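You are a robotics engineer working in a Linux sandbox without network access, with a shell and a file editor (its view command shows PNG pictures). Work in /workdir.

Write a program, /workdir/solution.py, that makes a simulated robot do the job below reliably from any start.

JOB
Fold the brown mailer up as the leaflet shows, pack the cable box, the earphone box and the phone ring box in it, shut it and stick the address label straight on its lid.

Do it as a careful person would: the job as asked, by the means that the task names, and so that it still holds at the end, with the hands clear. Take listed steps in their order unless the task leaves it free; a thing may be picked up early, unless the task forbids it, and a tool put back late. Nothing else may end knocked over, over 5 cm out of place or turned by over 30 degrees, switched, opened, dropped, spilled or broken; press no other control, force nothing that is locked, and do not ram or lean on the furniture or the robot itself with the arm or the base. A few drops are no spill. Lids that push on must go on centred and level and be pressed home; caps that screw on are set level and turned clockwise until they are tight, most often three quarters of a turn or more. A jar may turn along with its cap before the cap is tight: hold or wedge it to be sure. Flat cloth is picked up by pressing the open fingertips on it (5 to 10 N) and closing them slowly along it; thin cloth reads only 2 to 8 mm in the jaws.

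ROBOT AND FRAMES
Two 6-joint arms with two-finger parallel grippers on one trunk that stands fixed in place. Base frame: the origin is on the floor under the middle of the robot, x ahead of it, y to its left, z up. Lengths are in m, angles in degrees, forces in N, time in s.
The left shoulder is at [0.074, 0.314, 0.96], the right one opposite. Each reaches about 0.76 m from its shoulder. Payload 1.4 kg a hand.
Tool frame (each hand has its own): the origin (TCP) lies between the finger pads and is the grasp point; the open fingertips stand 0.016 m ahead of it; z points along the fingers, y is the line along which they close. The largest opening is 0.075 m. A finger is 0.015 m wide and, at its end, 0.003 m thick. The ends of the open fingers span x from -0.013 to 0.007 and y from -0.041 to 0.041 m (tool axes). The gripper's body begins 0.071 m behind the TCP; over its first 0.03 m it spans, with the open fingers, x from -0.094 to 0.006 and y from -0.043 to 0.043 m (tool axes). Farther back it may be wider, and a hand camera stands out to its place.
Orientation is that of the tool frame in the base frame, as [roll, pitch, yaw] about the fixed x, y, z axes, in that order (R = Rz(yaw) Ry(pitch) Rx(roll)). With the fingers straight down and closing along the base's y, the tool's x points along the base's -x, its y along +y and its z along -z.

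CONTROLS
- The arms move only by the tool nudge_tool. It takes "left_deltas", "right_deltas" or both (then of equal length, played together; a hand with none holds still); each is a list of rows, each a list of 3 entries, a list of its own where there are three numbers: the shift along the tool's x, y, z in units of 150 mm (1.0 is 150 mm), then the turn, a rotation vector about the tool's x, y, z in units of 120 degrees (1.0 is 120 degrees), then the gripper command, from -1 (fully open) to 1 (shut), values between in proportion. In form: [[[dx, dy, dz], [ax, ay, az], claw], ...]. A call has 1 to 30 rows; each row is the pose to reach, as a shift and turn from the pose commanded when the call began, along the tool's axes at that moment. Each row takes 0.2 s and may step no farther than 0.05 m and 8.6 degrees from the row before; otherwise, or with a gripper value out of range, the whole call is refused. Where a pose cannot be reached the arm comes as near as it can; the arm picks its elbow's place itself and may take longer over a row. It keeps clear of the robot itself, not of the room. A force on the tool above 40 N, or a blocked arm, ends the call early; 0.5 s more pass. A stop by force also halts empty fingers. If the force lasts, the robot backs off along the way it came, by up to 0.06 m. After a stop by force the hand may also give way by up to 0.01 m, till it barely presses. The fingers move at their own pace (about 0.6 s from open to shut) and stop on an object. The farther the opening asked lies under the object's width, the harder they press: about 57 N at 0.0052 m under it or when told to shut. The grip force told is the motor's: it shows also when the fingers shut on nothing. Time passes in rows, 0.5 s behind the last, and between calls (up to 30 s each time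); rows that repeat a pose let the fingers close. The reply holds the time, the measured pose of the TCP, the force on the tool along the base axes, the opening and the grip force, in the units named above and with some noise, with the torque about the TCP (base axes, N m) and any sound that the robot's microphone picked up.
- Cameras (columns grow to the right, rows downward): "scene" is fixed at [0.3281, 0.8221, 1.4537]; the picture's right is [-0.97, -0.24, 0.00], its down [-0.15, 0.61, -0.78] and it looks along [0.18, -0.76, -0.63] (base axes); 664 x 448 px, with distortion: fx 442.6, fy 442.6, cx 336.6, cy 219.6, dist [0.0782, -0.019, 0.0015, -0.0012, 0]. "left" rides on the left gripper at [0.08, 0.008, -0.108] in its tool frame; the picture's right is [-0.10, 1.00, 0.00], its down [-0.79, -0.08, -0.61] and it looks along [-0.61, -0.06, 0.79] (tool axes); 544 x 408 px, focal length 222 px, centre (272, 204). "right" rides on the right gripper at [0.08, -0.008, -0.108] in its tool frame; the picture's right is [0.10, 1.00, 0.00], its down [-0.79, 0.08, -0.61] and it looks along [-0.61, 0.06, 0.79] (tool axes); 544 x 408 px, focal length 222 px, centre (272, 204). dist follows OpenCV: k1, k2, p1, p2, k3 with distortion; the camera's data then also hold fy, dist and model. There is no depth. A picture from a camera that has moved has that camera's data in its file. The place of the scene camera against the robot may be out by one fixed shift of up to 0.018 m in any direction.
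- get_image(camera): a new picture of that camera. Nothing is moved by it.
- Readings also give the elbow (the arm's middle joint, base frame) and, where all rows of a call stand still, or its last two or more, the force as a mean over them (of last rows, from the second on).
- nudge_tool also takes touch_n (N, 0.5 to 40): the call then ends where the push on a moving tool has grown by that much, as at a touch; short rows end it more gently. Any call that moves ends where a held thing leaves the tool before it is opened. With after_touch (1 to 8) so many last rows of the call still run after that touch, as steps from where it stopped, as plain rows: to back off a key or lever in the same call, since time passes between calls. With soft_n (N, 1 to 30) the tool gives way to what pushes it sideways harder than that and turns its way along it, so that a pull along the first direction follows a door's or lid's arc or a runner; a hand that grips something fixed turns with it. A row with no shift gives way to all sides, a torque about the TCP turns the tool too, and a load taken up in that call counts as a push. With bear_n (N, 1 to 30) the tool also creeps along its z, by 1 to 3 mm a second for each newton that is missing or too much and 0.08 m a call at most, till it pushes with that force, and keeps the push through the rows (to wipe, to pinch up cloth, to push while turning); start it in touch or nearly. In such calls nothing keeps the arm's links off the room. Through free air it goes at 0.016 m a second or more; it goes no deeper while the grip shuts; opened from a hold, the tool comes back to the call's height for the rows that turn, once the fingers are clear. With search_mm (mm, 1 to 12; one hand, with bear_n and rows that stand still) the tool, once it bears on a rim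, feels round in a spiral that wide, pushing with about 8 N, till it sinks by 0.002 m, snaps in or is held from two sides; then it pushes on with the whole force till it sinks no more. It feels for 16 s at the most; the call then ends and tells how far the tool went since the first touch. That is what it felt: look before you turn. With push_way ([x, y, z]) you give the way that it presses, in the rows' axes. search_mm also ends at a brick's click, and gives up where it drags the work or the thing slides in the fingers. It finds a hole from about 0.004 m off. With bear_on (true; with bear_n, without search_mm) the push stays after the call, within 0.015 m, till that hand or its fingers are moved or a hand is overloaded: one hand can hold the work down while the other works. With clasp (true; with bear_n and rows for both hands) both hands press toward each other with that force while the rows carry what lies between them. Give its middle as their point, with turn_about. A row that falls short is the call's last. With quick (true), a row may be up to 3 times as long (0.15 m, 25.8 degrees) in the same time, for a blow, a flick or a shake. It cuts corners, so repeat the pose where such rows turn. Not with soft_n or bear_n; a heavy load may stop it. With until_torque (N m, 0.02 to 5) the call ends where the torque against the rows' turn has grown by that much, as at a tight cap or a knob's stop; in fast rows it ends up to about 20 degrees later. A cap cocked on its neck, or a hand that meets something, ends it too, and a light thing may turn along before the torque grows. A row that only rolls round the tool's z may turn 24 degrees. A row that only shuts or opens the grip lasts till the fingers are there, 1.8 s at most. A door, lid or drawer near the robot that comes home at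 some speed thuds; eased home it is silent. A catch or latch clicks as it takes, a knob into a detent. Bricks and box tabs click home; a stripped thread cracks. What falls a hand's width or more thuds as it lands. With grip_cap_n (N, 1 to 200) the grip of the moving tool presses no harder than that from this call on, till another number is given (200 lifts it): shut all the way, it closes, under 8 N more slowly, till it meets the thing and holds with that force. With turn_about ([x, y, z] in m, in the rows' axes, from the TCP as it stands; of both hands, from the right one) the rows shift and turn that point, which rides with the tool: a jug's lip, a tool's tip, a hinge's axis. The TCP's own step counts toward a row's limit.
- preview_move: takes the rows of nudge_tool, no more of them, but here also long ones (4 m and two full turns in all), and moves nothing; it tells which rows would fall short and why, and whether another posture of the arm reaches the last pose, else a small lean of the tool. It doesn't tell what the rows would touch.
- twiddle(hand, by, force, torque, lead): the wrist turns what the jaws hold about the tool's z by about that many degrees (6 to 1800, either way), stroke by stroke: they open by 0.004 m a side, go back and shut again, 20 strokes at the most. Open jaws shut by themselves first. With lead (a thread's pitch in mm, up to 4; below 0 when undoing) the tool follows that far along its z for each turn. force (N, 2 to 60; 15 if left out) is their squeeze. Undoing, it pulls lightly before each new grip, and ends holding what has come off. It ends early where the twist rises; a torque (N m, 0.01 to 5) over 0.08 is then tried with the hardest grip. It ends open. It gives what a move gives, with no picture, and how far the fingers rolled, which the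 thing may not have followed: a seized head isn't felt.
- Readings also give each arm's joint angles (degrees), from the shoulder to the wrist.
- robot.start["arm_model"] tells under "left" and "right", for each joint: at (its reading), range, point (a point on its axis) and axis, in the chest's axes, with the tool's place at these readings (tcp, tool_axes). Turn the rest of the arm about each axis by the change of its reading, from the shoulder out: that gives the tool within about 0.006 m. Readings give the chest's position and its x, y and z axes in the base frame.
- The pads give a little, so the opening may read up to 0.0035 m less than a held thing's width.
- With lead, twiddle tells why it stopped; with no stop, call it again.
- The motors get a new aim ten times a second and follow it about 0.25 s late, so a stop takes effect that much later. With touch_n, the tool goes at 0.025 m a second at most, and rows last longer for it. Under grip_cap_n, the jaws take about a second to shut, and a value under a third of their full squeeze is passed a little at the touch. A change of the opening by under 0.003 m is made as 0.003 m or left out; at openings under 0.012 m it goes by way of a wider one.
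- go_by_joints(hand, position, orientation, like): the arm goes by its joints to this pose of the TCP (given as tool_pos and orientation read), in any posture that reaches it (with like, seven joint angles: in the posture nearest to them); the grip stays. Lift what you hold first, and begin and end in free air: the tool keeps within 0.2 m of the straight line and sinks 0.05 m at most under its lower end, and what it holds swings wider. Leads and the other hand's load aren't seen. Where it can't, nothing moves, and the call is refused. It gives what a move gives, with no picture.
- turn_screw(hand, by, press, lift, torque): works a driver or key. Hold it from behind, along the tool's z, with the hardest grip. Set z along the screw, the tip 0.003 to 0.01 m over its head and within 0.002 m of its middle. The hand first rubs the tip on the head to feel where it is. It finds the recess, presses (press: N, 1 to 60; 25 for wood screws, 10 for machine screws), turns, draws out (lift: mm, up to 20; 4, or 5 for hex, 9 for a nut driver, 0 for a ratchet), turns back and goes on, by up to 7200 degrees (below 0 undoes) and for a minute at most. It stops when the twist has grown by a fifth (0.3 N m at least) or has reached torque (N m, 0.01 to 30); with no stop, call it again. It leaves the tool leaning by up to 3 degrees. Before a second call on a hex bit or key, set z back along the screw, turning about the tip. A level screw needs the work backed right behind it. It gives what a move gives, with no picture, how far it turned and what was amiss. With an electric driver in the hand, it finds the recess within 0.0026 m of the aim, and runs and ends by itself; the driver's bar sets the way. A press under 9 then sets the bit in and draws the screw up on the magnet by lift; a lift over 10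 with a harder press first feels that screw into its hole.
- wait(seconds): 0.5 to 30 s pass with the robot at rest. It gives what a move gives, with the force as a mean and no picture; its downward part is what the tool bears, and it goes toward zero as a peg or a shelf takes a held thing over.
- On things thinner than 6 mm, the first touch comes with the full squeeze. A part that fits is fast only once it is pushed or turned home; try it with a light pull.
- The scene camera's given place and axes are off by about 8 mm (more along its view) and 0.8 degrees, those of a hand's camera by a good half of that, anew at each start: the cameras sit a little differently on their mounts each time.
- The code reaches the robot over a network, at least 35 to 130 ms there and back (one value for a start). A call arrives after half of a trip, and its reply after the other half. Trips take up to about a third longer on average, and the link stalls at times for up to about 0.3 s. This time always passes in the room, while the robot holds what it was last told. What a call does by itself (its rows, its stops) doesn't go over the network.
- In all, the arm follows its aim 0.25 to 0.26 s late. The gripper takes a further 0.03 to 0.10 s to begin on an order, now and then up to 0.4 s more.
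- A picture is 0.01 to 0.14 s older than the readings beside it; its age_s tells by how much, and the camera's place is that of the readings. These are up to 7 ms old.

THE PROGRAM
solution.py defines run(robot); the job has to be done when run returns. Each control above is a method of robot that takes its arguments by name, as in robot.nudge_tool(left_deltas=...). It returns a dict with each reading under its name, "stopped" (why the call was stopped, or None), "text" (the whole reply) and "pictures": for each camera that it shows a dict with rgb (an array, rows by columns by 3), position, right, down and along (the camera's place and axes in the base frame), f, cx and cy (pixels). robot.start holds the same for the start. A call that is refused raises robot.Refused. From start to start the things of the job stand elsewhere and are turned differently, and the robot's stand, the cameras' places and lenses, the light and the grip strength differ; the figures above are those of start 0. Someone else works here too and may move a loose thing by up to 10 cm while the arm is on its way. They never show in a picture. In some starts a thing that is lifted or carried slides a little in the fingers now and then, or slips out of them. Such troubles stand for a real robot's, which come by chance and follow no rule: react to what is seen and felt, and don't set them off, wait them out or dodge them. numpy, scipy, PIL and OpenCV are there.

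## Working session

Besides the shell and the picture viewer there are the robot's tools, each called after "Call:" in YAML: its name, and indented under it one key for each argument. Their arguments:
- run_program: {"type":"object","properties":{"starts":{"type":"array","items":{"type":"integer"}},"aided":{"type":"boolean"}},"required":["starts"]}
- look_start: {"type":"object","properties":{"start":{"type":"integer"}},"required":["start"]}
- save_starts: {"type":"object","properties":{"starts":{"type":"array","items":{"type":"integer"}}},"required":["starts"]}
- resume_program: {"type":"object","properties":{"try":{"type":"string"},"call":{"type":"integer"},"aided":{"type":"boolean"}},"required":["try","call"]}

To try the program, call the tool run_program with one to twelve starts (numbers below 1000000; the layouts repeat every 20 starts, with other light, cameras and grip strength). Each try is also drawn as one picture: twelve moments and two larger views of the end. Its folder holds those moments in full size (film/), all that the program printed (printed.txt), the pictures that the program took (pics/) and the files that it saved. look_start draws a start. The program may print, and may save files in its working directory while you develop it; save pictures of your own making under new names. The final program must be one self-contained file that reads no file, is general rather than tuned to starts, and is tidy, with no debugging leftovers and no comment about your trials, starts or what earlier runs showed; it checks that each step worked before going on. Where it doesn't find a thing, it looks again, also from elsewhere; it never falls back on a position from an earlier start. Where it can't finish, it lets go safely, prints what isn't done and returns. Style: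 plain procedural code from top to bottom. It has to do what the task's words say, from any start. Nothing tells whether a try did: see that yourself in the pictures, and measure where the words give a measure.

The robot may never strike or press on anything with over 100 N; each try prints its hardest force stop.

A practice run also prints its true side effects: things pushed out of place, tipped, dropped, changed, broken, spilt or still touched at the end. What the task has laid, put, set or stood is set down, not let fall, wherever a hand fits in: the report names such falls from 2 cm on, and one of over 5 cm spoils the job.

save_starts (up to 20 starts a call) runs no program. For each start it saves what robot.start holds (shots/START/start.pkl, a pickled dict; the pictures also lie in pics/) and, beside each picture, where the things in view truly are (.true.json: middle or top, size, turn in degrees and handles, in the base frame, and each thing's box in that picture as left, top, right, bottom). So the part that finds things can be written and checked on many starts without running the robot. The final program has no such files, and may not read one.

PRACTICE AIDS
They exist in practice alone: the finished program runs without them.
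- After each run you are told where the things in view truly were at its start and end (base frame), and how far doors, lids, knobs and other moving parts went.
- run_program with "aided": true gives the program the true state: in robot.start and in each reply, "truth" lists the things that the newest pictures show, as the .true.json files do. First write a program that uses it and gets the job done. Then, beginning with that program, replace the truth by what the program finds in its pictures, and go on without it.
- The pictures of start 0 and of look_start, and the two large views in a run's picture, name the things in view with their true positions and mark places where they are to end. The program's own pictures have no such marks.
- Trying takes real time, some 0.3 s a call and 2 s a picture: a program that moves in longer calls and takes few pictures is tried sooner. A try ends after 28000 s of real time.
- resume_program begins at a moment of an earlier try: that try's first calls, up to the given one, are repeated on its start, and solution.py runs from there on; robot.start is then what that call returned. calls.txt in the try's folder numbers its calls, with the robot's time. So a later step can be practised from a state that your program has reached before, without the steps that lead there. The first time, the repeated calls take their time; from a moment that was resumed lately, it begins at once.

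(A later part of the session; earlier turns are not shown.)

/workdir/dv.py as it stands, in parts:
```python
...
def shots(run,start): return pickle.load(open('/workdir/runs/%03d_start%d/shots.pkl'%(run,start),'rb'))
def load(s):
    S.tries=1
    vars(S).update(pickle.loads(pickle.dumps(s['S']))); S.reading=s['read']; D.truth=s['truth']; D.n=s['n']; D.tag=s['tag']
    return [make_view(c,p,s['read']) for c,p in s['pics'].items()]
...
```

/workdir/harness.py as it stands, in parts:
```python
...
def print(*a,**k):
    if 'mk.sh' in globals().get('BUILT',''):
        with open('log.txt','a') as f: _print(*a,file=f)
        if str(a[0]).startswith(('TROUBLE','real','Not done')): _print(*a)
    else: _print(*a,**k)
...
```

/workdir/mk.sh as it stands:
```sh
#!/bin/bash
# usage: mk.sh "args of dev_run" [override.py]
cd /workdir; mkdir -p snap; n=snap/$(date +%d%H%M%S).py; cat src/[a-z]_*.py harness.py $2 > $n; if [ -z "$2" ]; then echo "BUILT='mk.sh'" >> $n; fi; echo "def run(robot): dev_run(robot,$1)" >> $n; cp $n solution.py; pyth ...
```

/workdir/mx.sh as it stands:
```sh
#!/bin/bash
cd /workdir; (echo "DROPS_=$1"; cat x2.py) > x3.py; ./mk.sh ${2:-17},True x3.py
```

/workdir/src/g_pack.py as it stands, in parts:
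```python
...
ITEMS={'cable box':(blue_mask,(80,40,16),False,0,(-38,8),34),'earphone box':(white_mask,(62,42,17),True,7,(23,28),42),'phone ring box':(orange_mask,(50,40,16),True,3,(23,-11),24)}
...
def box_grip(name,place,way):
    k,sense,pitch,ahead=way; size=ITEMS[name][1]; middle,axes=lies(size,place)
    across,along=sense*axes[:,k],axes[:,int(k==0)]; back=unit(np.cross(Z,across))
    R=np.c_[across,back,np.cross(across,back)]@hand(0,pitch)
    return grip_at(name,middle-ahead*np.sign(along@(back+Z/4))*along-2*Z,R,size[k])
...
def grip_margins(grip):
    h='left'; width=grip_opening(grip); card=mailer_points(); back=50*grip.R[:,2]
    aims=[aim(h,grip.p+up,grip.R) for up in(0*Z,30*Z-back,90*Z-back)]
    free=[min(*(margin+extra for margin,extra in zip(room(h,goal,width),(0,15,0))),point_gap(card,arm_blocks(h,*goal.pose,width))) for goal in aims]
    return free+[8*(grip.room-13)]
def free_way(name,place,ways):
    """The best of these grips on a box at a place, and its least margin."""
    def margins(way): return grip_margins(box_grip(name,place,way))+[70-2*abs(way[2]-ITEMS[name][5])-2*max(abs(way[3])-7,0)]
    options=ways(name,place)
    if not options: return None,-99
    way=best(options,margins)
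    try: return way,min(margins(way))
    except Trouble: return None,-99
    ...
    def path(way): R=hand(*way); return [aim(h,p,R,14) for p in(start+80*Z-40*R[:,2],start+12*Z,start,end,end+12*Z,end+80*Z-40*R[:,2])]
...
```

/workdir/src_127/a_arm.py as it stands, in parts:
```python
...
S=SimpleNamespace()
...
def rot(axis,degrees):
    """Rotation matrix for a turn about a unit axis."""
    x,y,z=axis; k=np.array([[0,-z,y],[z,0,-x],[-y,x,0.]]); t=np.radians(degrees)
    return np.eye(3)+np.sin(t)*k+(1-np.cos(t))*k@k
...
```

Call:
resume_program:
  try: "112_start301"
  call: 657
  aided: true

```text
start 301: the program ran to its end; ended at 950 s after 365 calls; force stops 0; side effects: ob cable was dropped, not set down; cable box was let fall 9 cm into its place; picture: runs/132_start301/film.png
truly, at the start (base frame, m): brown mailer middle [0.418, 0.043, 0.751], turned -58.0 degrees; cable box middle [0.438, 0.452, 0.762], turned -22.0 degrees; brown mailer inside top [0.422, 0.045, 0.753], turned -58.0 degrees; earphone box middle [0.406, 0.381, 0.762], turned -30.0 degrees; phone ring box middle [0.373, 0.31, 0.762], turned -19.0 degrees; address label middle [0.454, -0.355, 0.825], turned -88.0 degrees; brown mailer left inner wall middle [0.323, 0.197, 0.751], turned to -0.0 degrees (shut 90.0, open 0.0); label feeder middle [0.498, -0.354, 0.787], turned -88.0 degrees; brown mailer left wall top middle [0.339, 0.17, 0.751], turned to -0.0 degrees (shut 90.0, open 0.0); brown mailer left outer wall middle [0.356, 0.143, 0.751], turned to -0.0 degrees (shut 90.0, open 0.0); picking tray middle [0.406, 0.381, 0.757], turned -25.0 degrees; brown mailer left back ear middle [0.429, 0.176, 0.751], turned to 0.0 degrees (shut 90.0, open 0.0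); brown mailer left front ear middle [0.294, 0.092, 0.751], turned to -0.0 degrees (shut 90.0, open 0.0); brown mailer left lid wing middle [0.502, 0.21, 0.751], turned to 0.0 degrees (shut 90.0, open 0.0); right drawer of the table middle [0.448, -0.29, 0.655], slid to 0.0 (shut 0.0, open 0.31); brown mailer back wall middle [0.487, 0.085, 0.751], turned to -0.0 degrees (shut 90.0, open 0.0)
truly, at the end (base frame, m): address label middle [0.454, -0.355, 0.825], turned -88.0 degrees; brown mailer right wall top middle [0.391, -0.051, 0.81], turned to 90.2 degrees (shut 90.0, open 0.0); brown mailer lid middle [0.401, 0.034, 0.807], turned to 91.5 degrees (shut 90.0, open 0.0); brown mailer right lid wing middle [0.393, -0.038, 0.787], turned to 103.3 degrees (shut 90.0, open 0.0); brown mailer left wall top middle [0.409, 0.118, 0.81], turned to 88.1 degrees (shut 90.0, open 0.0); brown mailer right inner wall middle [0.391, -0.047, 0.781], turned to 89.1 degrees (shut 90.0, open 0.0); brown mailer right outer wall middle [0.39, -0.054, 0.781], turned to 89.5 degrees (shut 90.0, open 0.0); brown mailer front wall middle [0.349, 0.039, 0.78], turned to 89.3 degrees (shut 90.0, open 0.0); brown mailer tuck flap middle [0.352, 0.039, 0.779], turned to 88.1 degrees (shut 90.0, open 0.0); brown mailer left outer wall middle [0.41, 0.122, 0.781], turned to 89.5 degrees (shut 90.0, open 0.0); brown mailer left inner wall middle [0.409, 0.114, 0.782], turned to 91.2 degrees (shut 90.0, open 0.0); brown mailer back wall middle [0.451, 0.028, 0.781], turned to 91.2 degrees (shut 90.0, open 0.0); picking tray middle [0.406, 0.381, 0.757], turned -25.0 degrees; left drawer of the table middle [0.448, 0.31, 0.655], slid to 0.0 (shut 0.0, open 0.31); right drawer of the table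 middle [0.448, -0.29, 0.655], slid to 0.0 (shut 0.0, open 0.31); label feeder middle [0.498, -0.354, 0.787], turned -88.0 degrees
truly, parts that move: brown mailer left inner wall turns from 90 (shut) to 0 (open) degrees: -0 at the start, -0 to 91.2 on the way, 91.2 at the end; brown mailer left wall top turns from 90 (shut) to 0 (open) degrees: -0 at the start, -0 to 88.2 on the way, 88.1 at the end; brown mailer left outer wall turns from 90 (shut) to 0 (open) degrees: -0 at the start, -0 to 89.5 on the way, 89.5 at the end; brown mailer left back ear turns from 90 (shut) to 0 (open) degrees: 0 at the start, 0 to 89.5 on the way, 89.5 at the end; brown mailer left front ear turns from 90 (shut) to 0 (open) degrees: -0 at the start, -0 to 89.5 on the way, 89.5 at the end; brown mailer left lid wing turns from 90 (shut) to 0 (open) degrees: 0 at the start, 0 to 172 on the way, 103.3 at the end; right drawer of the table slides from 0 (shut) to 310 (open) mm: 0 at the start, 0 to 0 on the way, 0 at the end; brown mailer back wall turns from 90 (shut) to 0 (open) degrees: -0 at the start, -0 to 91.3 on the way, 91.2 at the end
le box 1.86 mailer frame [-50. -12.  11.] yaw -89 tilt 0; tray frame [ 130. -367.]
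pack, try 1: the cable box slipped out.
   snag ['pack:1040', 'require:377']
   peek 2 snag [377 -54 -89] z751 tilt 0
   sync [ 1.  0. -2.] [ 0. -1. -0.]
  3  124/1 [377 -54 -89] e [ 4 -1  0] front=90(+4) back=90(-2) ro=90(+0) rt=90(-5) ri=89(+7) 
  4 find_inside 124/1 [377 -54 -89] e [ 6 -3 -1] lo=89(-1) lt=88(-5) li=91(+4) 
  7 cable box 44/1 [373  -5   1   4   0   0] e [ 4  2 -1] z 3 tilt 0 
   way cable box (1, -1, 29, 0) margin -41 room 8
   way cable box (1, -1, 35, -28.0) margin -40 room 8
   slide cable box [-52.9  -9.1  19.6] [-47.8   0.1  19.6] (0, 30) [61. 23. 17. 13. 16. 54.]
  8 find_inside 123/2 [383 -56 -87] e [ 6 -3 -1] 
  11 cable box 39/1 [ 390  -15 -176    4    0    0] e [7 0 0] z 3 tilt 0 
== 16 pack earphone box call 752 t 728
  12 earphone box 42/0 [414 376 150   5   0   0] e [ 8 -5  0] z 4 tilt 0 
   way earphone box (0, -1, 37, 7) margin 60 room 36
  13 earphone box 37/6 [414 378 150   5   0   0] e [ 8 -3  0] z 4 tilt 0 
  15 held  15/0 [-0.9  1.1  0.1]
  17 earphone box 32/0 [417 -84 -87   4] e [ 8 -5  0] z 3 tilt 0 
== 17 pack phone ring box call 790 t 758
  18 phone ring box 46/0 [381 305 -19   4   0   0] e [ 8 -5  0] z 4 tilt 0 
   way phone ring box (0, 1, 24, 3) margin 70 room 44
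  19 phone ring box 41/0 [382 307 -19   5   0   0] e [ 9 -3  0] z 4 tilt 0 
  21 held  12/0 [ 1.4 -1.2 -2.9]
  23 phone ring box 18/1 [377 -86 -87   4] e [ 6 -6  0] z 3 tilt 0 
== 18 ready_lid call 830 t 791
  24 take_wall 116/0 [383 -56 -87] e [ 5 -6  0] rbe=90(+0) rfe=90(+0) 
  25 carry 65/0 [377  33 -90] e [ 6 -4  0] 
== 19 fold_flap call 856 t 809
   peek 29 fold_flap [377  33 -91] z752 tilt 0 flap=35
  30 fold_flap 156/8 [377  33 -91] e [ 8 -5  0] flap=34(+1) 
   peek 31 fold_flap [378  33 -91] z752 tilt 0 flap=106
  32 fold_flap 151/8 [378  33 -91] e [ 8 -5  0] flap=62(+1) 
== 20 fold_wing right call 909 t 858
  34 fold_wing 115/25 [376  31 -91] e [ 7 -4 -1] rw=172(+2) 
== 21 fold_wing left call 934 t 873
  35 fold_wing 124/21 [376  31 -92] e [ 8 -4 -1] 
  36 fold_wing 121/19 [373  31 -91] e [ 8 -3 -1] lw=172(+3) 
== 22 shut_lid call 961 t 890
  37 tuck_lid 55/0 [403  31 -96] e [ 8 -2  0] lid=66(-0) flap=105(-4) rw=103(+1) 
  38 shut_lid 131/1 [402  33 -96] e [ 5 -3  0] lw=103(+1) 
   peek 39 shut_lid [400  34 -96] z751 tilt 0 lid=92 flap=88
  40 shut_lid 159/0 [400  34 -96] e [ 6 -3 -1] lid=92(+2) flap=88(+2) 
== 23 end call 1022 t 950
real 698 s, began 07:23:56
```

```bash
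cd /workdir; cut -c1-150 runs/132_start301/printed.txt | grep -v "sync\|snag\|find_inside" | head -50
```

```text
resumed /workdir/st/n_641.00_-0_-0.pkl
== 15 pack cable box call 658 t 642
  0 cable box 56/0 [447 449 -22   5   0   0] e [ 9 -3  0] z 4 tilt 0 
   way cable box (1, -1, 34, 0) margin 70 room 31
  1 cable box 43/0 [447 449 -22   5   0   0] e [ 9 -3  0] z 4 tilt 0 
   DROP cable box 1.86 mailer frame [-50. -12.  11.] yaw -89 tilt 0; tray frame [ 130. -367.]
pack, try 1: the cable box slipped out.
  3  124/1 [377 -54 -89] e [ 4 -1  0] front=90(+4) back=90(-2) ro=90(+0) rt=90(-5) ri=89(+7) 
  7 cable box 44/1 [373  -5   1   4   0   0] e [ 4  2 -1] z 3 tilt 0 
   way cable box (1, -1, 29, 0) margin -41 room 8
   way cable box (1, -1, 35, -28.0) margin -40 room 8
   slide cable box [-52.9  -9.1  19.6] [-47.8   0.1  19.6] (0, 30) [61. 23. 17. 13. 16. 54.]
  11 cable box 39/1 [ 390  -15 -176    4    0    0] e [7 0 0] z 3 tilt 0 
== 16 pack earphone box call 752 t 728
  12 earphone box 42/0 [414 376 150   5   0   0] e [ 8 -5  0] z 4 tilt 0 
   way earphone box (0, -1, 37, 7) margin 60 room 36
  13 earphone box 37/6 [414 378 150   5   0   0] e [ 8 -3  0] z 4 tilt 0 
  15 held  15/0 [-0.9  1.1  0.1]
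  17 earphone box 32/0 [417 -84 -87   4] e [ 8 -5  0] z 3 tilt 0 
== 17 pack phone ring box call 790 t 758
  18 phone ring box 46/0 [381 305 -19   4   0   0] e [ 8 -5  0] z 4 tilt 0 
   way phone ring box (0, 1, 24, 3) margin 70 room 44
  19 phone ring box 41/0 [382 307 -19   5   0   0] e [ 9 -3  0] z 4 tilt 0 
  21 held  12/0 [ 1.4 -1.2 -2.9]
  23 phone ring box 18/1 [377 -86 -87   4] e [ 6 -6  0] z 3 tilt 0 
== 18 ready_lid call 830 t 791
  24 take_wall 116/0 [383 -56 -87] e [ 5 -6  0] rbe=90(+0) rfe=90(+0) 
  25 carry 65/0 [377  33 -90] e [ 6 -4  0] 
== 19 fold_flap call 856 t 809
   peek 29 fold_flap [377  33 -91] z752 tilt 0 flap=35
  30 fold_flap 156/8 [377  33 -91] e [ 8 -5  0] flap=34(+1) 
   peek 31 fold_flap [378  33 -91] z752 tilt 0 flap=106
  32 fold_flap 151/8 [378  33 -91] e [ 8 -5  0] flap=62(+1) 
== 20 fold_wing right call 909 t 858
  34 fold_wing 115/25 [376  31 -91] e [ 7 -4 -1] rw=172(+2) 
== 21 fold_wing left call 934 t 873
  35 fold_wing 124/21 [376  31 -92] e [ 8 -4 -1] 
  36 fold_wing 121/19 [373  31 -91] e [ 8 -3 -1] lw=172(+3) 
== 22 shut_lid call 961 t 890
  37 tuck_lid 55/0 [403  31 -96] e [ 8 -2  0] lid=66(-0) flap=105(-4) rw=103(+1) 
  38 shut_lid 131/1 [402  33 -96] e [ 5 -3  0] lw=103(+1) 
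   peek 39 shut_lid [400  34 -96] z751 tilt 0 lid=92 flap=88
  40 shut_lid 159/0 [400  34 -96] e [ 6 -3 -1] lid=92(+2) flap=88(+2) 
== 23 end call 1022 t 950
real 698 s, began 07:23:56
```

```bash
cd /workdir; cat > k28.py <<'E'
from dv import *
from multiprocessing import Pool
def job(d):
    sh=pickle.load(open(d+'/shots.pkl','rb')); s=[s for s in sh if s['tag'].startswith('locate<pick')]
    if not s: return d,[]
    load(s[0]); T=s[0]['truth']; rng=np.random.default_rng(int(d[-3:].lstrip('t'))); out=[]
    at=lambda n,z:np.r_[np.array(T[n]['centre'][:2])*1000,T[n]['yaw'],z,0,0]
    S.tray=at('picking tray',0)[:4]; S.packed={}
    for k in range(9):
        name=list(ITEMS)[k%3]; S.loose={n:at(n,4) for n in list(ITEMS)[k%3:]}
        for _ in range(50):
            a=rng.uniform(0,7); p=at(name,4)+np.r_[rng.uniform(50,100)*np.array([np.cos(a),np.sin(a)]),rng.uniform(-25,25),0,0,0]
            if all(np.linalg.norm((p-q)[:2])>62 for n,q in S.loose.items() if n!=name) and p[0]>215: break
        S.loose[name]=p; m=free_way(name,p,packing_ways)[1]
        if m>=0: out.append('.'); continue
        m2=free_way(name,p,all_ways)[1]
        if m2>=0: out.append('a'); continue
        near=sorted(S.loose,key=lambda o:np.linalg.norm((S.loose[o]-p)[:2]))[1:2]
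        w=free_way(name,p,all_ways)[0]
        out.append(' [%s %s tray%s m%s %s] '%(name[0],p[:3].round(),((p-np.r_[S.tray,0,0])[:2]@rot(Z,S.tray[2])[:2,:2]).round(),w and np.round(grip_margins(box_grip(name,p,w))),'n' if near and free_way(near[0],S.loose[near[0]],all_ways)[1]>=0 else ''))
    return d,out
ds=[d for d in sorted(glob.glob('runs/103_*')+glob.glob('runs/112_*')) if os.path.exists(d+'/shots.pkl')]
with Pool(4) as p:
    for d,o in p.imap(job,ds): print(d[-3:],''.join(o))
E
OMP_NUM_THREADS=1 timeout 550 python3 k28.py; ./mx.sh "{'cable box':[1.55,0.3],'earphone box':[1.45,0.1],'phone ring box':[1.5,0.05]}" 17
```

```text
103 ... [c [ 620.  267. -119.] tray[-58. 150.] mNone n] .. [c [ 506.  182. -125.] tray[67. 82.] m[  39.   47.   36. -206.] n] a.
114  [c [494. 271. -76.] tray[57. 86.] m[  76.   87.   65. -197.] n] ... [e [ 467.  363. -102.] tray[-40.  82.] m[  -6.  -14.  -14. -173.] ] ....
200 . [e [449. 349. 119.] tray[29. 62.] m[ 77.  99.  90. -87.] ]  [p [493. 486. 139.] tray[ 69. -75.] m[  76.  189.  163. -142.] ] ......
202  [c [303. 336. 158.] tray[71. 79.] m[ -35.   12.   34. -190.] n] ...... [e [353. 307. 129.] tray[14. 68.] m[102. 105.  89. -76.] ] .
207 
209 
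211  [c [486. 318. -90.] tray[64. 96.] m[24. 24. 32. -5.] n] .a.aa.. [p [419. 536. -89.] tray[-96. -65.] m[  76.  151.  119. -107.] ] 
212  [c [501. 342. -47.] tray[58. 65.] m[  76.  147.  122. -124.] n]  [e [480. 369. -50.] tray[27. 77.] m[ 115.  101.   73. -235.] ] . [c [519. 337. -14.] tray[76. 71.] m[  76.  155.  176. -145.] n] a....
213 . [e [337. 347.  66.] tray[-18.  67.] m[  66.   70.   75. -116.] ] .. [e [363. 379.  39.] tray[23. 65.] m[-18. -27. -27.   3.] ] a [c [395. 393.  71.] tray[53. 47.] m[124. 140. 113. -17.] n] ..
215  [c [237. 317. 103.] tray[81. 93.] m[  2. -23. -23. -24.] n] a. [c [223. 294.  94.] tray[ 55. 101.] m[ 30.  31.  31. -29.] n] ... [e [236. 178.  59.] tray[-56.  63.] m[  6.  19.  24. -67.] ] .
216 aa. [c [419. 252. 101.] tray[-78.  58.] m[ 48.  74.  90. -22.] n] ..aa.
219 . [e [319. 405. 125.] tray[74. 55.] m[ 59.  38.  38. -20.] ] ..... [e [496. 441. 142.] tray[-66. -60.] m[ 77. 149. 149. -41.] ] .
200 . [e [448. 348. 119.] tray[29. 62.] m[ 77.  99.  91. -87.] ]  [p [493. 485. 139.] tray[ 68. -76.] m[  76.  189.  164. -214.] ] ......
207  [c [ 421.  237. -140.] tray[88. 98.] m[  56.   69.  102. -101.] n] . [p [ 439.  477. -132.] tray[-74. -81.] m[  76.  116.   90. -181.] ] a.a [c [ 418.  264. -117.] tray[73. 75.] m[ 100.  100.   84. -159.] n] .a
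209  [c [ 451.  196. -163.] tray[-56.  76.] m[ 107.  107.   95. -199.] n]  [e [440. 199. 158.] tray[-46.  72.] m[   6.   -7.   -7. -164.] ] . [c [ 456.  213. -154.] tray[-62.  59.] m[ 76. 114. 114. -40.] n] aaa [e [446. 202. 198.] tray[-51.  69.] m[ 77. 124. 123. -90.] ] .
216 aa. [c [419. 252. 101.] tray[-78.  58.] m[ 48.  75.  91. -22.] n] ..aa.
301  [c [381. 472. -30.] tray[-61.  72.] m[ 131.  127.   89. -201.] n] ...a....
304  [c [223. 163. 154.] tray[ 35. 167.] m[  1.  -3.   2. 443.] n] .... [p [295. 398. 172.] tray[ 61. -77.] m[ -25.   42.   49. -239.] ] . [e [245. 299. 136.] tray[68. 34.] m[12. 23. 23. 35.] ] .
305 . [e [503. 380. -71.] tray[38. 66.] m[  77.  151.  169. -109.] ] a [c [470. 464. -61.] tray[-46. 101.] m[ 60.  47.  24. -18.] n] .. [c [435. 434. -32.] tray[-48.  54.] m[ 76. 105. 135. -21.] n] ..
306  [c [398. 495. -11.] tray[ 62. 100.] m[ 56.  53.  88. -31.] n] aa [c [284. 482.   8.] tray[-53.  94.] m[  36.   67.   89. -121.] n] .....
308 .a... [p [551. 484. 166.] tray[-56. -82.] m[  57.   58.   37. -225.] ]  [c [486. 335. 146.] tray[-86.  77.] m[  76.  148.  148. -254.] n]  [e [425. 382. 145.] tray[-9. 73.] m[-81. -86. -86. 440.] ] .
310  [c [433. 318.  50.] tray[-97.  95.] m[ 76.  76. 108. -99.] n] a [p [679. 249.  44.] tray[  54. -111.] mNone ]  [c [478. 313.  43.] tray[-65.  63.] m[  57.   56.   77. -131.] n]  [e [485. 353.  12.] tray[-35.  91.] m[ 63.  50.  29. -59.] ] . [c [497. 312.  32.] tray[-50.  51.] m[ 79.  86. 111. -54.] n] a.
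317  [c [435. 303. 117.] tray[-53.  56.] m[ 76. 107.  99. -73.] n] ...a..a.
318 a... [e [361. 422. -22.] tray[-21.  87.] m[  25.   49.  107. -139.] ] . [c [325. 407.  -5.] tray[-59.  76.] m[-136. -140. -140. -203.] n] a.
```

Call:
resume_program:
  try: "112_start209"
  call: 591
  aided: true

```text
start 209: the program ran to its end; ended at 1112 s after 510 calls; force stops 0; side effects: ob cable was dropped, not set down; cable box was let fall 11 cm into its place; picture: runs/133_start209/film.png
truly, at the start (base frame, m): brown mailer middle [0.324, -0.079, 0.751], turned -93.0 degrees; cable box middle [0.395, 0.192, 0.762], turned -175.0 degrees; brown mailer inside top [0.328, -0.079, 0.753], turned -93.0 degrees; earphone box middle [0.392, 0.27, 0.762], turned 177.0 degrees; phone ring box middle [0.39, 0.348, 0.762], turned -172.0 degrees; address label middle [0.411, -0.415, 0.825], turned -90.0 degrees; brown mailer right outer wall middle [0.317, -0.196, 0.751], turned to -0.0 degrees (shut 90.0, open 0.0); picking tray middle [0.392, 0.27, 0.757], turned -178.0 degrees; brown mailer front wall middle [0.244, -0.074, 0.751], turned to 0.0 degrees (shut 90.0, open 0.0); brown mailer back wall middle [0.404, -0.084, 0.751], turned to -0.0 degrees (shut 90.0, open 0.0); brown mailer left inner wall middle [0.334, 0.102, 0.751], turned to -0.0 degrees (shut 90.0, open 0.0); brown mailer right front ear middle [0.239, -0.182, 0.751], turned to -0.0 degrees (shut 90.0, open 0.0); brown mailer right back ear middle [0.397, -0.191, 0.751], turned to 0.0 degrees (shut 90.0, open 0.0); brown mailer right wall top middle [0.315, -0.229, 0.751], turned to -0.0 degrees (shut 90.0, open 0.0); brown mailer left wall top middle [0.332, 0.071, 0.751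], turned to -0.0 degrees (shut 90.0, open 0.0); brown mailer right inner wall middle [0.313, -0.26, 0.751], turned to -0.0 degrees (shut 90.0, open 0.0)
truly, at the end (base frame, m): brown mailer middle [0.408, -0.074, 0.751], turned -99.0 degrees; cable box middle [0.409, 0.055, 0.758], turned 164.0 degrees; brown mailer inside top [0.412, -0.074, 0.753], turned -99.0 degrees; earphone box middle [0.396, 0.187, 0.762], turned -178.0 degrees; phone ring box middle [0.39, 0.348, 0.762], turned -172.0 degrees; address label middle [0.411, -0.415, 0.825], turned -90.0 degrees; brown mailer right lid wing middle [0.444, -0.178, 0.86], turned to -1.3 degrees (shut 90.0, open 0.0); picking tray middle [0.392, 0.27, 0.757], turned -178.0 degrees; brown mailer right wall top middle [0.395, -0.158, 0.81], turned to 89.5 degrees (shut 90.0, open 0.0); label feeder middle [0.455, -0.415, 0.787], turned -90.0 degrees; brown mailer right outer wall middle [0.394, -0.161, 0.781], turned to 89.5 degrees (shut 90.0, open 0.0); brown mailer right inner wall middle [0.395, -0.154, 0.781], turned to 89.8 degrees (shut 90.0, open 0.0); brown mailer tuck flap middle [0.458, -0.081, 0.935], turned to 0.9 degrees (shut 90.0, open 0.0); brown mailer lid middle [0.458, -0.081, 0.859], turned to -0.9 degrees (shut 90.0, open 0.0); brown mailer front wall middle [0.357, -0.066, 0.78], turned to 90.2 degrees (shut 90.0, open 0.0); right drawer of the table middle [0.398, -0.39, 0.655], slid to 0.0 (shut 0.0, open 0.31)
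truly, parts that move: brown mailer right outer wall turns from 90 (shut) to 0 (open) degrees: -0 at the start, -0 to 90.6 on the way, 89.5 at the end; brown mailer front wall turns from 90 (shut) to 0 (open) degrees: 0 at the start, 0 to 98 on the way, 90.2 at the end; brown mailer back wall turns from 90 (shut) to 0 (open) degrees: -0 at the start, -0 to 161.9 on the way, 90.5 at the end; brown mailer left inner wall turns from 90 (shut) to 0 (open) degrees: -0 at the start, -0 to 110.1 on the way, 96.1 at the end; brown mailer right front ear turns from 90 (shut) to 0 (open) degrees: -0 at the start, -1.3 to 172 on the way, 89.4 at the end; brown mailer right back ear turns from 90 (shut) to 0 (open) degrees: 0 at the start, -76.4 to 172 on the way, 89.5 at the end; brown mailer right wall top turns from 90 (shut) to 0 (open) degrees: -0 at the start, -0 to 98 on the way, 89.5 at the end; brown mailer left wall top turns from 90 (shut) to 0 (open) degrees: -0 at the start, -0.1 to 92.7 on the way, 83.1 at the end
, 28.0) margin -3 room 20
   way earphone box (0, 1, 35, 0.0) margin 56 room 47
  33 earphone box 36/0 [392 185 181   5   0   0] e [-5 -4  0] z 4 tilt 0 
   set aside earphone box [393.2 183.4 181.1   4.9   0.    0. ] 0 [ 79.  90.  90. 272.  60. 135.  60.]
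   way cable box (1, -1, 34, 0) margin -4 room 17
   way cable box (1, -1, 35, 28.0) margin -3 room 20
   way earphone box (0, 1, 35, 0.0) margin 56 room 47
  34 earphone box 36/0 [393 184 181   5   0   0] e [-5 -4  0] z 4 tilt 0 
   set aside earphone box [393.1 183.4 181.1   4.9   0.    0. ] 0 [ 79.  89.  89. 272.  60. 135.  60.]
pack, try 4: the cable box does not lie free.
   snag ['pack:1039', 'leave_inside:1024', 'require:377']
   peek 35 snag [408 -74 -99] z751 tilt 0
   sync [1. 4. 2.] [0. 0. 1.]
  40 cable box 14/30 [ 379   34 -106    4    0    0] e [-30 -21  90] z 0 tilt 0 BAD
  41 cable box 39/0 [398  48 -13  16  15  11] e [-11  -7   3] z 0 tilt 0 
   way cable box None margin -99 None
   way cable box (1, -1, 35, 28.0) margin -21 room 10
   way earphone box (0, 1, 35, 0.0) margin 56 room 47
  42 earphone box 36/0 [392 182 181   5   0   0] e [-5 -5  0] z 4 tilt 0 
   set aside earphone box [393.3 183.1 181.2   4.9   0.    0. ] 0 [ 81.  89.  89. 272.  60. 135.  60.]
   way cable box (1, -1, 34, 0) margin -4 room 17
   way cable box (1, -1, 35, 28.0) margin -3 room 19
   way earphone box (0, 1, 35, 0.0) margin 56 room 47
  43 earphone box 36/0 [394 184 181   5   0   0] e [-4 -4 -1] z 4 tilt 0 
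   set aside earphone box [393.  183.1 181.    4.9   0.    0. ] 0 [ 79.  89.  89. 272.  60. 135.  60.]
   way cable box (1, -1, 34, 0) margin -4 room 17
   way cable box (1, -1, 35, 28.0) margin -3 room 19
   way earphone box (0, 1, 35, 0.0) margin 56 room 47
  44 earphone box 36/0 [393 181 182   5   0   0] e [-4 -5  0] z 4 tilt 0 
   set aside earphone box [393.4 183.1 181.2   4.9   0.    0. ] 0 [ 80.  90.  90. 272.  60. 135.  60.]
   way cable box (1, -1, 34, 0) margin -4 room 17
   way cable box (1, -1, 35, 28.0) margin -3 room 19
   way earphone box (0, 1, 35, 0.0) margin 56 room 47
  45 earphone box 36/0 [393 182 181   5   0   0] e [-4 -5 -1] z 4 tilt 0 
   set aside earphone box [393.4 183.  181.2   4.9   0.    0. ] 0 [ 77.  91.  91. 272.  60. 135.  60.]
pack, try 5: the cable box does not lie free.
   snag ['pack:1039', 'leave_inside:1024', 'require:377']
   peek 46 snag [408 -74 -99] z751 tilt 0
TROUBLE 15 pack did not work ['attempt']
   sync [-0.  2.  3.] [ 0. -0.  1.]
real 844 s, began 08:09:40
```

```bash
cd /workdir; cut -c1-150 runs/133_start209/printed.txt | grep -v "sync\|snag\|find_inside" | head -70
```

```text
resumed /workdir/st/n_593.20_-0_0.pkl
== 15 pack cable box call 592 t 594
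  0 cable box 45/0 [390 190   4   5   0   0] e [-4 -2 -1] z 4 tilt 0 
   way cable box (1, -1, 34, 0) margin 64 room 28
  1 cable box 27/0 [392 191   4   5   0   0] e [-2 -1 -1] z 4 tilt 0 
   heard thud
   DROP cable box 1.55 mailer frame [-131.  -13.    8.] yaw 83 tilt 0; tray frame [ -9. 215.]
pack, try 1: the cable box slipped out.
  3  160/2 [408 -74 -99] e [-8 -3  0] front=90(+5) back=91(-2) ro=90(+1) rt=90(-5) ri=90(+5) 
  7 cable box 13/18 [395  32 -17   4   0   0] e [-14 -23  -1] z 0 tilt 0 BAD
  8 cable box 39/0 [397  50 -13  16  15  12] e [-12  -5   3] z 0 tilt 0 
   way cable box None margin -99 None
   way cable box (1, -1, 35, 28.0) margin -20 room 11
   way earphone box (1, 1, 35, 0.0) margin 56 room 35
  9 earphone box 24/0 [390 267 176   5   0   0] e [-2 -3 -1] z 4 tilt 0 
   set aside earphone box [390.7 186.6 180.5   4.9   0.    0. ] 0 [ 71.  65.  66.  80.  60. 131.  60.]
   way cable box (1, -1, 34, 0) margin -4 room 17
   way cable box (1, -1, 35, 28.0) margin -3 room 20
   way earphone box (0, 1, 35, 0.0) margin 56 room 47
  10 earphone box 36/0 [387 185 180   6   0   0] e [-5 -3 -1] z 4 tilt 0 
   set aside earphone box [392.3 184.5 181.1   5.    0.    0. ] 0 [ 78.  89.  89. 272.  60. 134.  60.]
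   way cable box (1, -1, 34, 0) margin -4 room 17
   way cable box (1, -1, 35, 28.0) margin -3 room 19
   way earphone box (0, 1, 35, 0.0) margin 56 room 47
  11 earphone box 36/0 [390 184 181   6   0   0] e [-5 -3  0] z 4 tilt 0 
   set aside earphone box [392.8 184.6 181.2   4.9   0.    0. ] 0 [ 79.  89.  89. 272.  60. 135.  60.]
   way cable box (1, -1, 34, 0) margin -4 room 17
   way cable box (1, -1, 35, 28.0) margin -3 room 19
   way earphone box (0, 1, 35, 0.0) margin 56 room 47
  12 earphone box 36/0 [392 185 181   5   0   0] e [-6 -3  0] z 4 tilt 0 
   set aside earphone box [392.9 184.4 181.2   4.9   0.    0. ] 0 [ 78.  89.  89. 272.  60. 135.  60.]
pack, try 2: the cable box does not lie free.
  18 cable box 14/28 [ 377   35 -106    4    0    0] e [-32 -20  90] z 0 tilt 0 BAD
  19 cable box 39/0 [397  49 -13  16  15  11] e [-12  -6   3] z 0 tilt 0 
   way cable box None margin -99 None
   way cable box (1, -1, 35, 28.0) margin -20 room 11
   way earphone box (0, 1, 35, 0.0) margin 56 room 45
  20 earphone box 36/0 [394 184 182   5   0   0] e [-4 -4  0] z 4 tilt 0 
   set aside earphone box [392.8 184.  181.1   4.9   0.    0. ] 0 [ 80.  90.  90. 272.  60. 134.  60.]
   way cable box (1, -1, 34, 0) margin -4 room 17
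   way cable box (1, -1, 35, 28.0) margin -3 room 19
   way earphone box (0, 1, 35, 0.0) margin 56 room 47
  21 earphone box 36/0 [392 185 181   5   0   0] e [-5 -3 -1] z 4 tilt 0 
   set aside earphone box [392.9 184.1 181.2   4.9   0.    0. ] 0 [ 79.  88.  88. 272.  60. 135.  60.]
   way cable box (1, -1, 34, 0) margin -4 room 17
   way cable box (1, -1, 35, 28.0) margin -3 room 19
   way earphone box (0, 1, 35, 0.0) margin 56 room 47
  22 earphone box 36/0 [394 185 182   5   0   0] e [-4 -3  0] z 4 tilt 0 
   set aside earphone box [393.  183.9 181.2   5.    0.    0. ] 0 [ 80.  89.  89. 272.  60. 134.  60.]
   way cable box (1, -1, 34, 0) margin -4 room 17
   way cable box (1, -1, 35, 28.0) margin -3 room 19
   way earphone box (0, 1, 35, 0.0) margin 56 room 47
  23 earphone box 36/0 [393 185 181   5   0   0] e [-5 -4 -1] z 4 tilt 0 
   set aside earphone box [393.  183.9 181.1   4.9   0.    0. ] 0 [ 80.  89.  89. 272.  60. 135.  60.]
pack, try 3: the cable box does not lie free.
  29 cable box 13/29 [ 378   35 -106    4    0    0] e [-31 -20  90] z 0 tilt 0 BAD
  30 cable box 39/0 [398  49 -13  16  15  11] e [-11  -6   3] z 0 tilt 0 
   way cable box None margin -99 None
   way cable box (1, -1, 35, 28.0) margin -17 room 11
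   way earphone box (0, 1, 35, 0.0) margin 56 room 46
  31 earphone box 36/0 [393 184 182   5   0   0] e [-4 -4  0] z 4 tilt 0 
   set aside earphone box [392.9 183.6 181.1   4.9   0.    0. ] 0 [ 80.  89.  89. 272.  60. 134.  60.]
   way cable box (1, -1, 34, 0) margin -4 room 17
   way cable box (1, -1, 35, 28.0) margin -3 room 19
   way earphone box (0, 1, 35, 0.0) margin 56 room 47
  32 earphone box 36/0 [393 183 181   5   0   0] e [-4 -4  0] z 4 tilt 0 
   set aside earphone box [393.2 183.5 181.1   4.9   0.    0. ] 0 [ 80.  89.  89. 272.  60. 135.  60.]
   way cable box (1, -1, 34, 0) margin -4 room 17
   way cable box (1, -1, 35, 28.0) margin -3 room 20
   way earphone box (0, 1, 35, 0.0) margin 56 room 47
```

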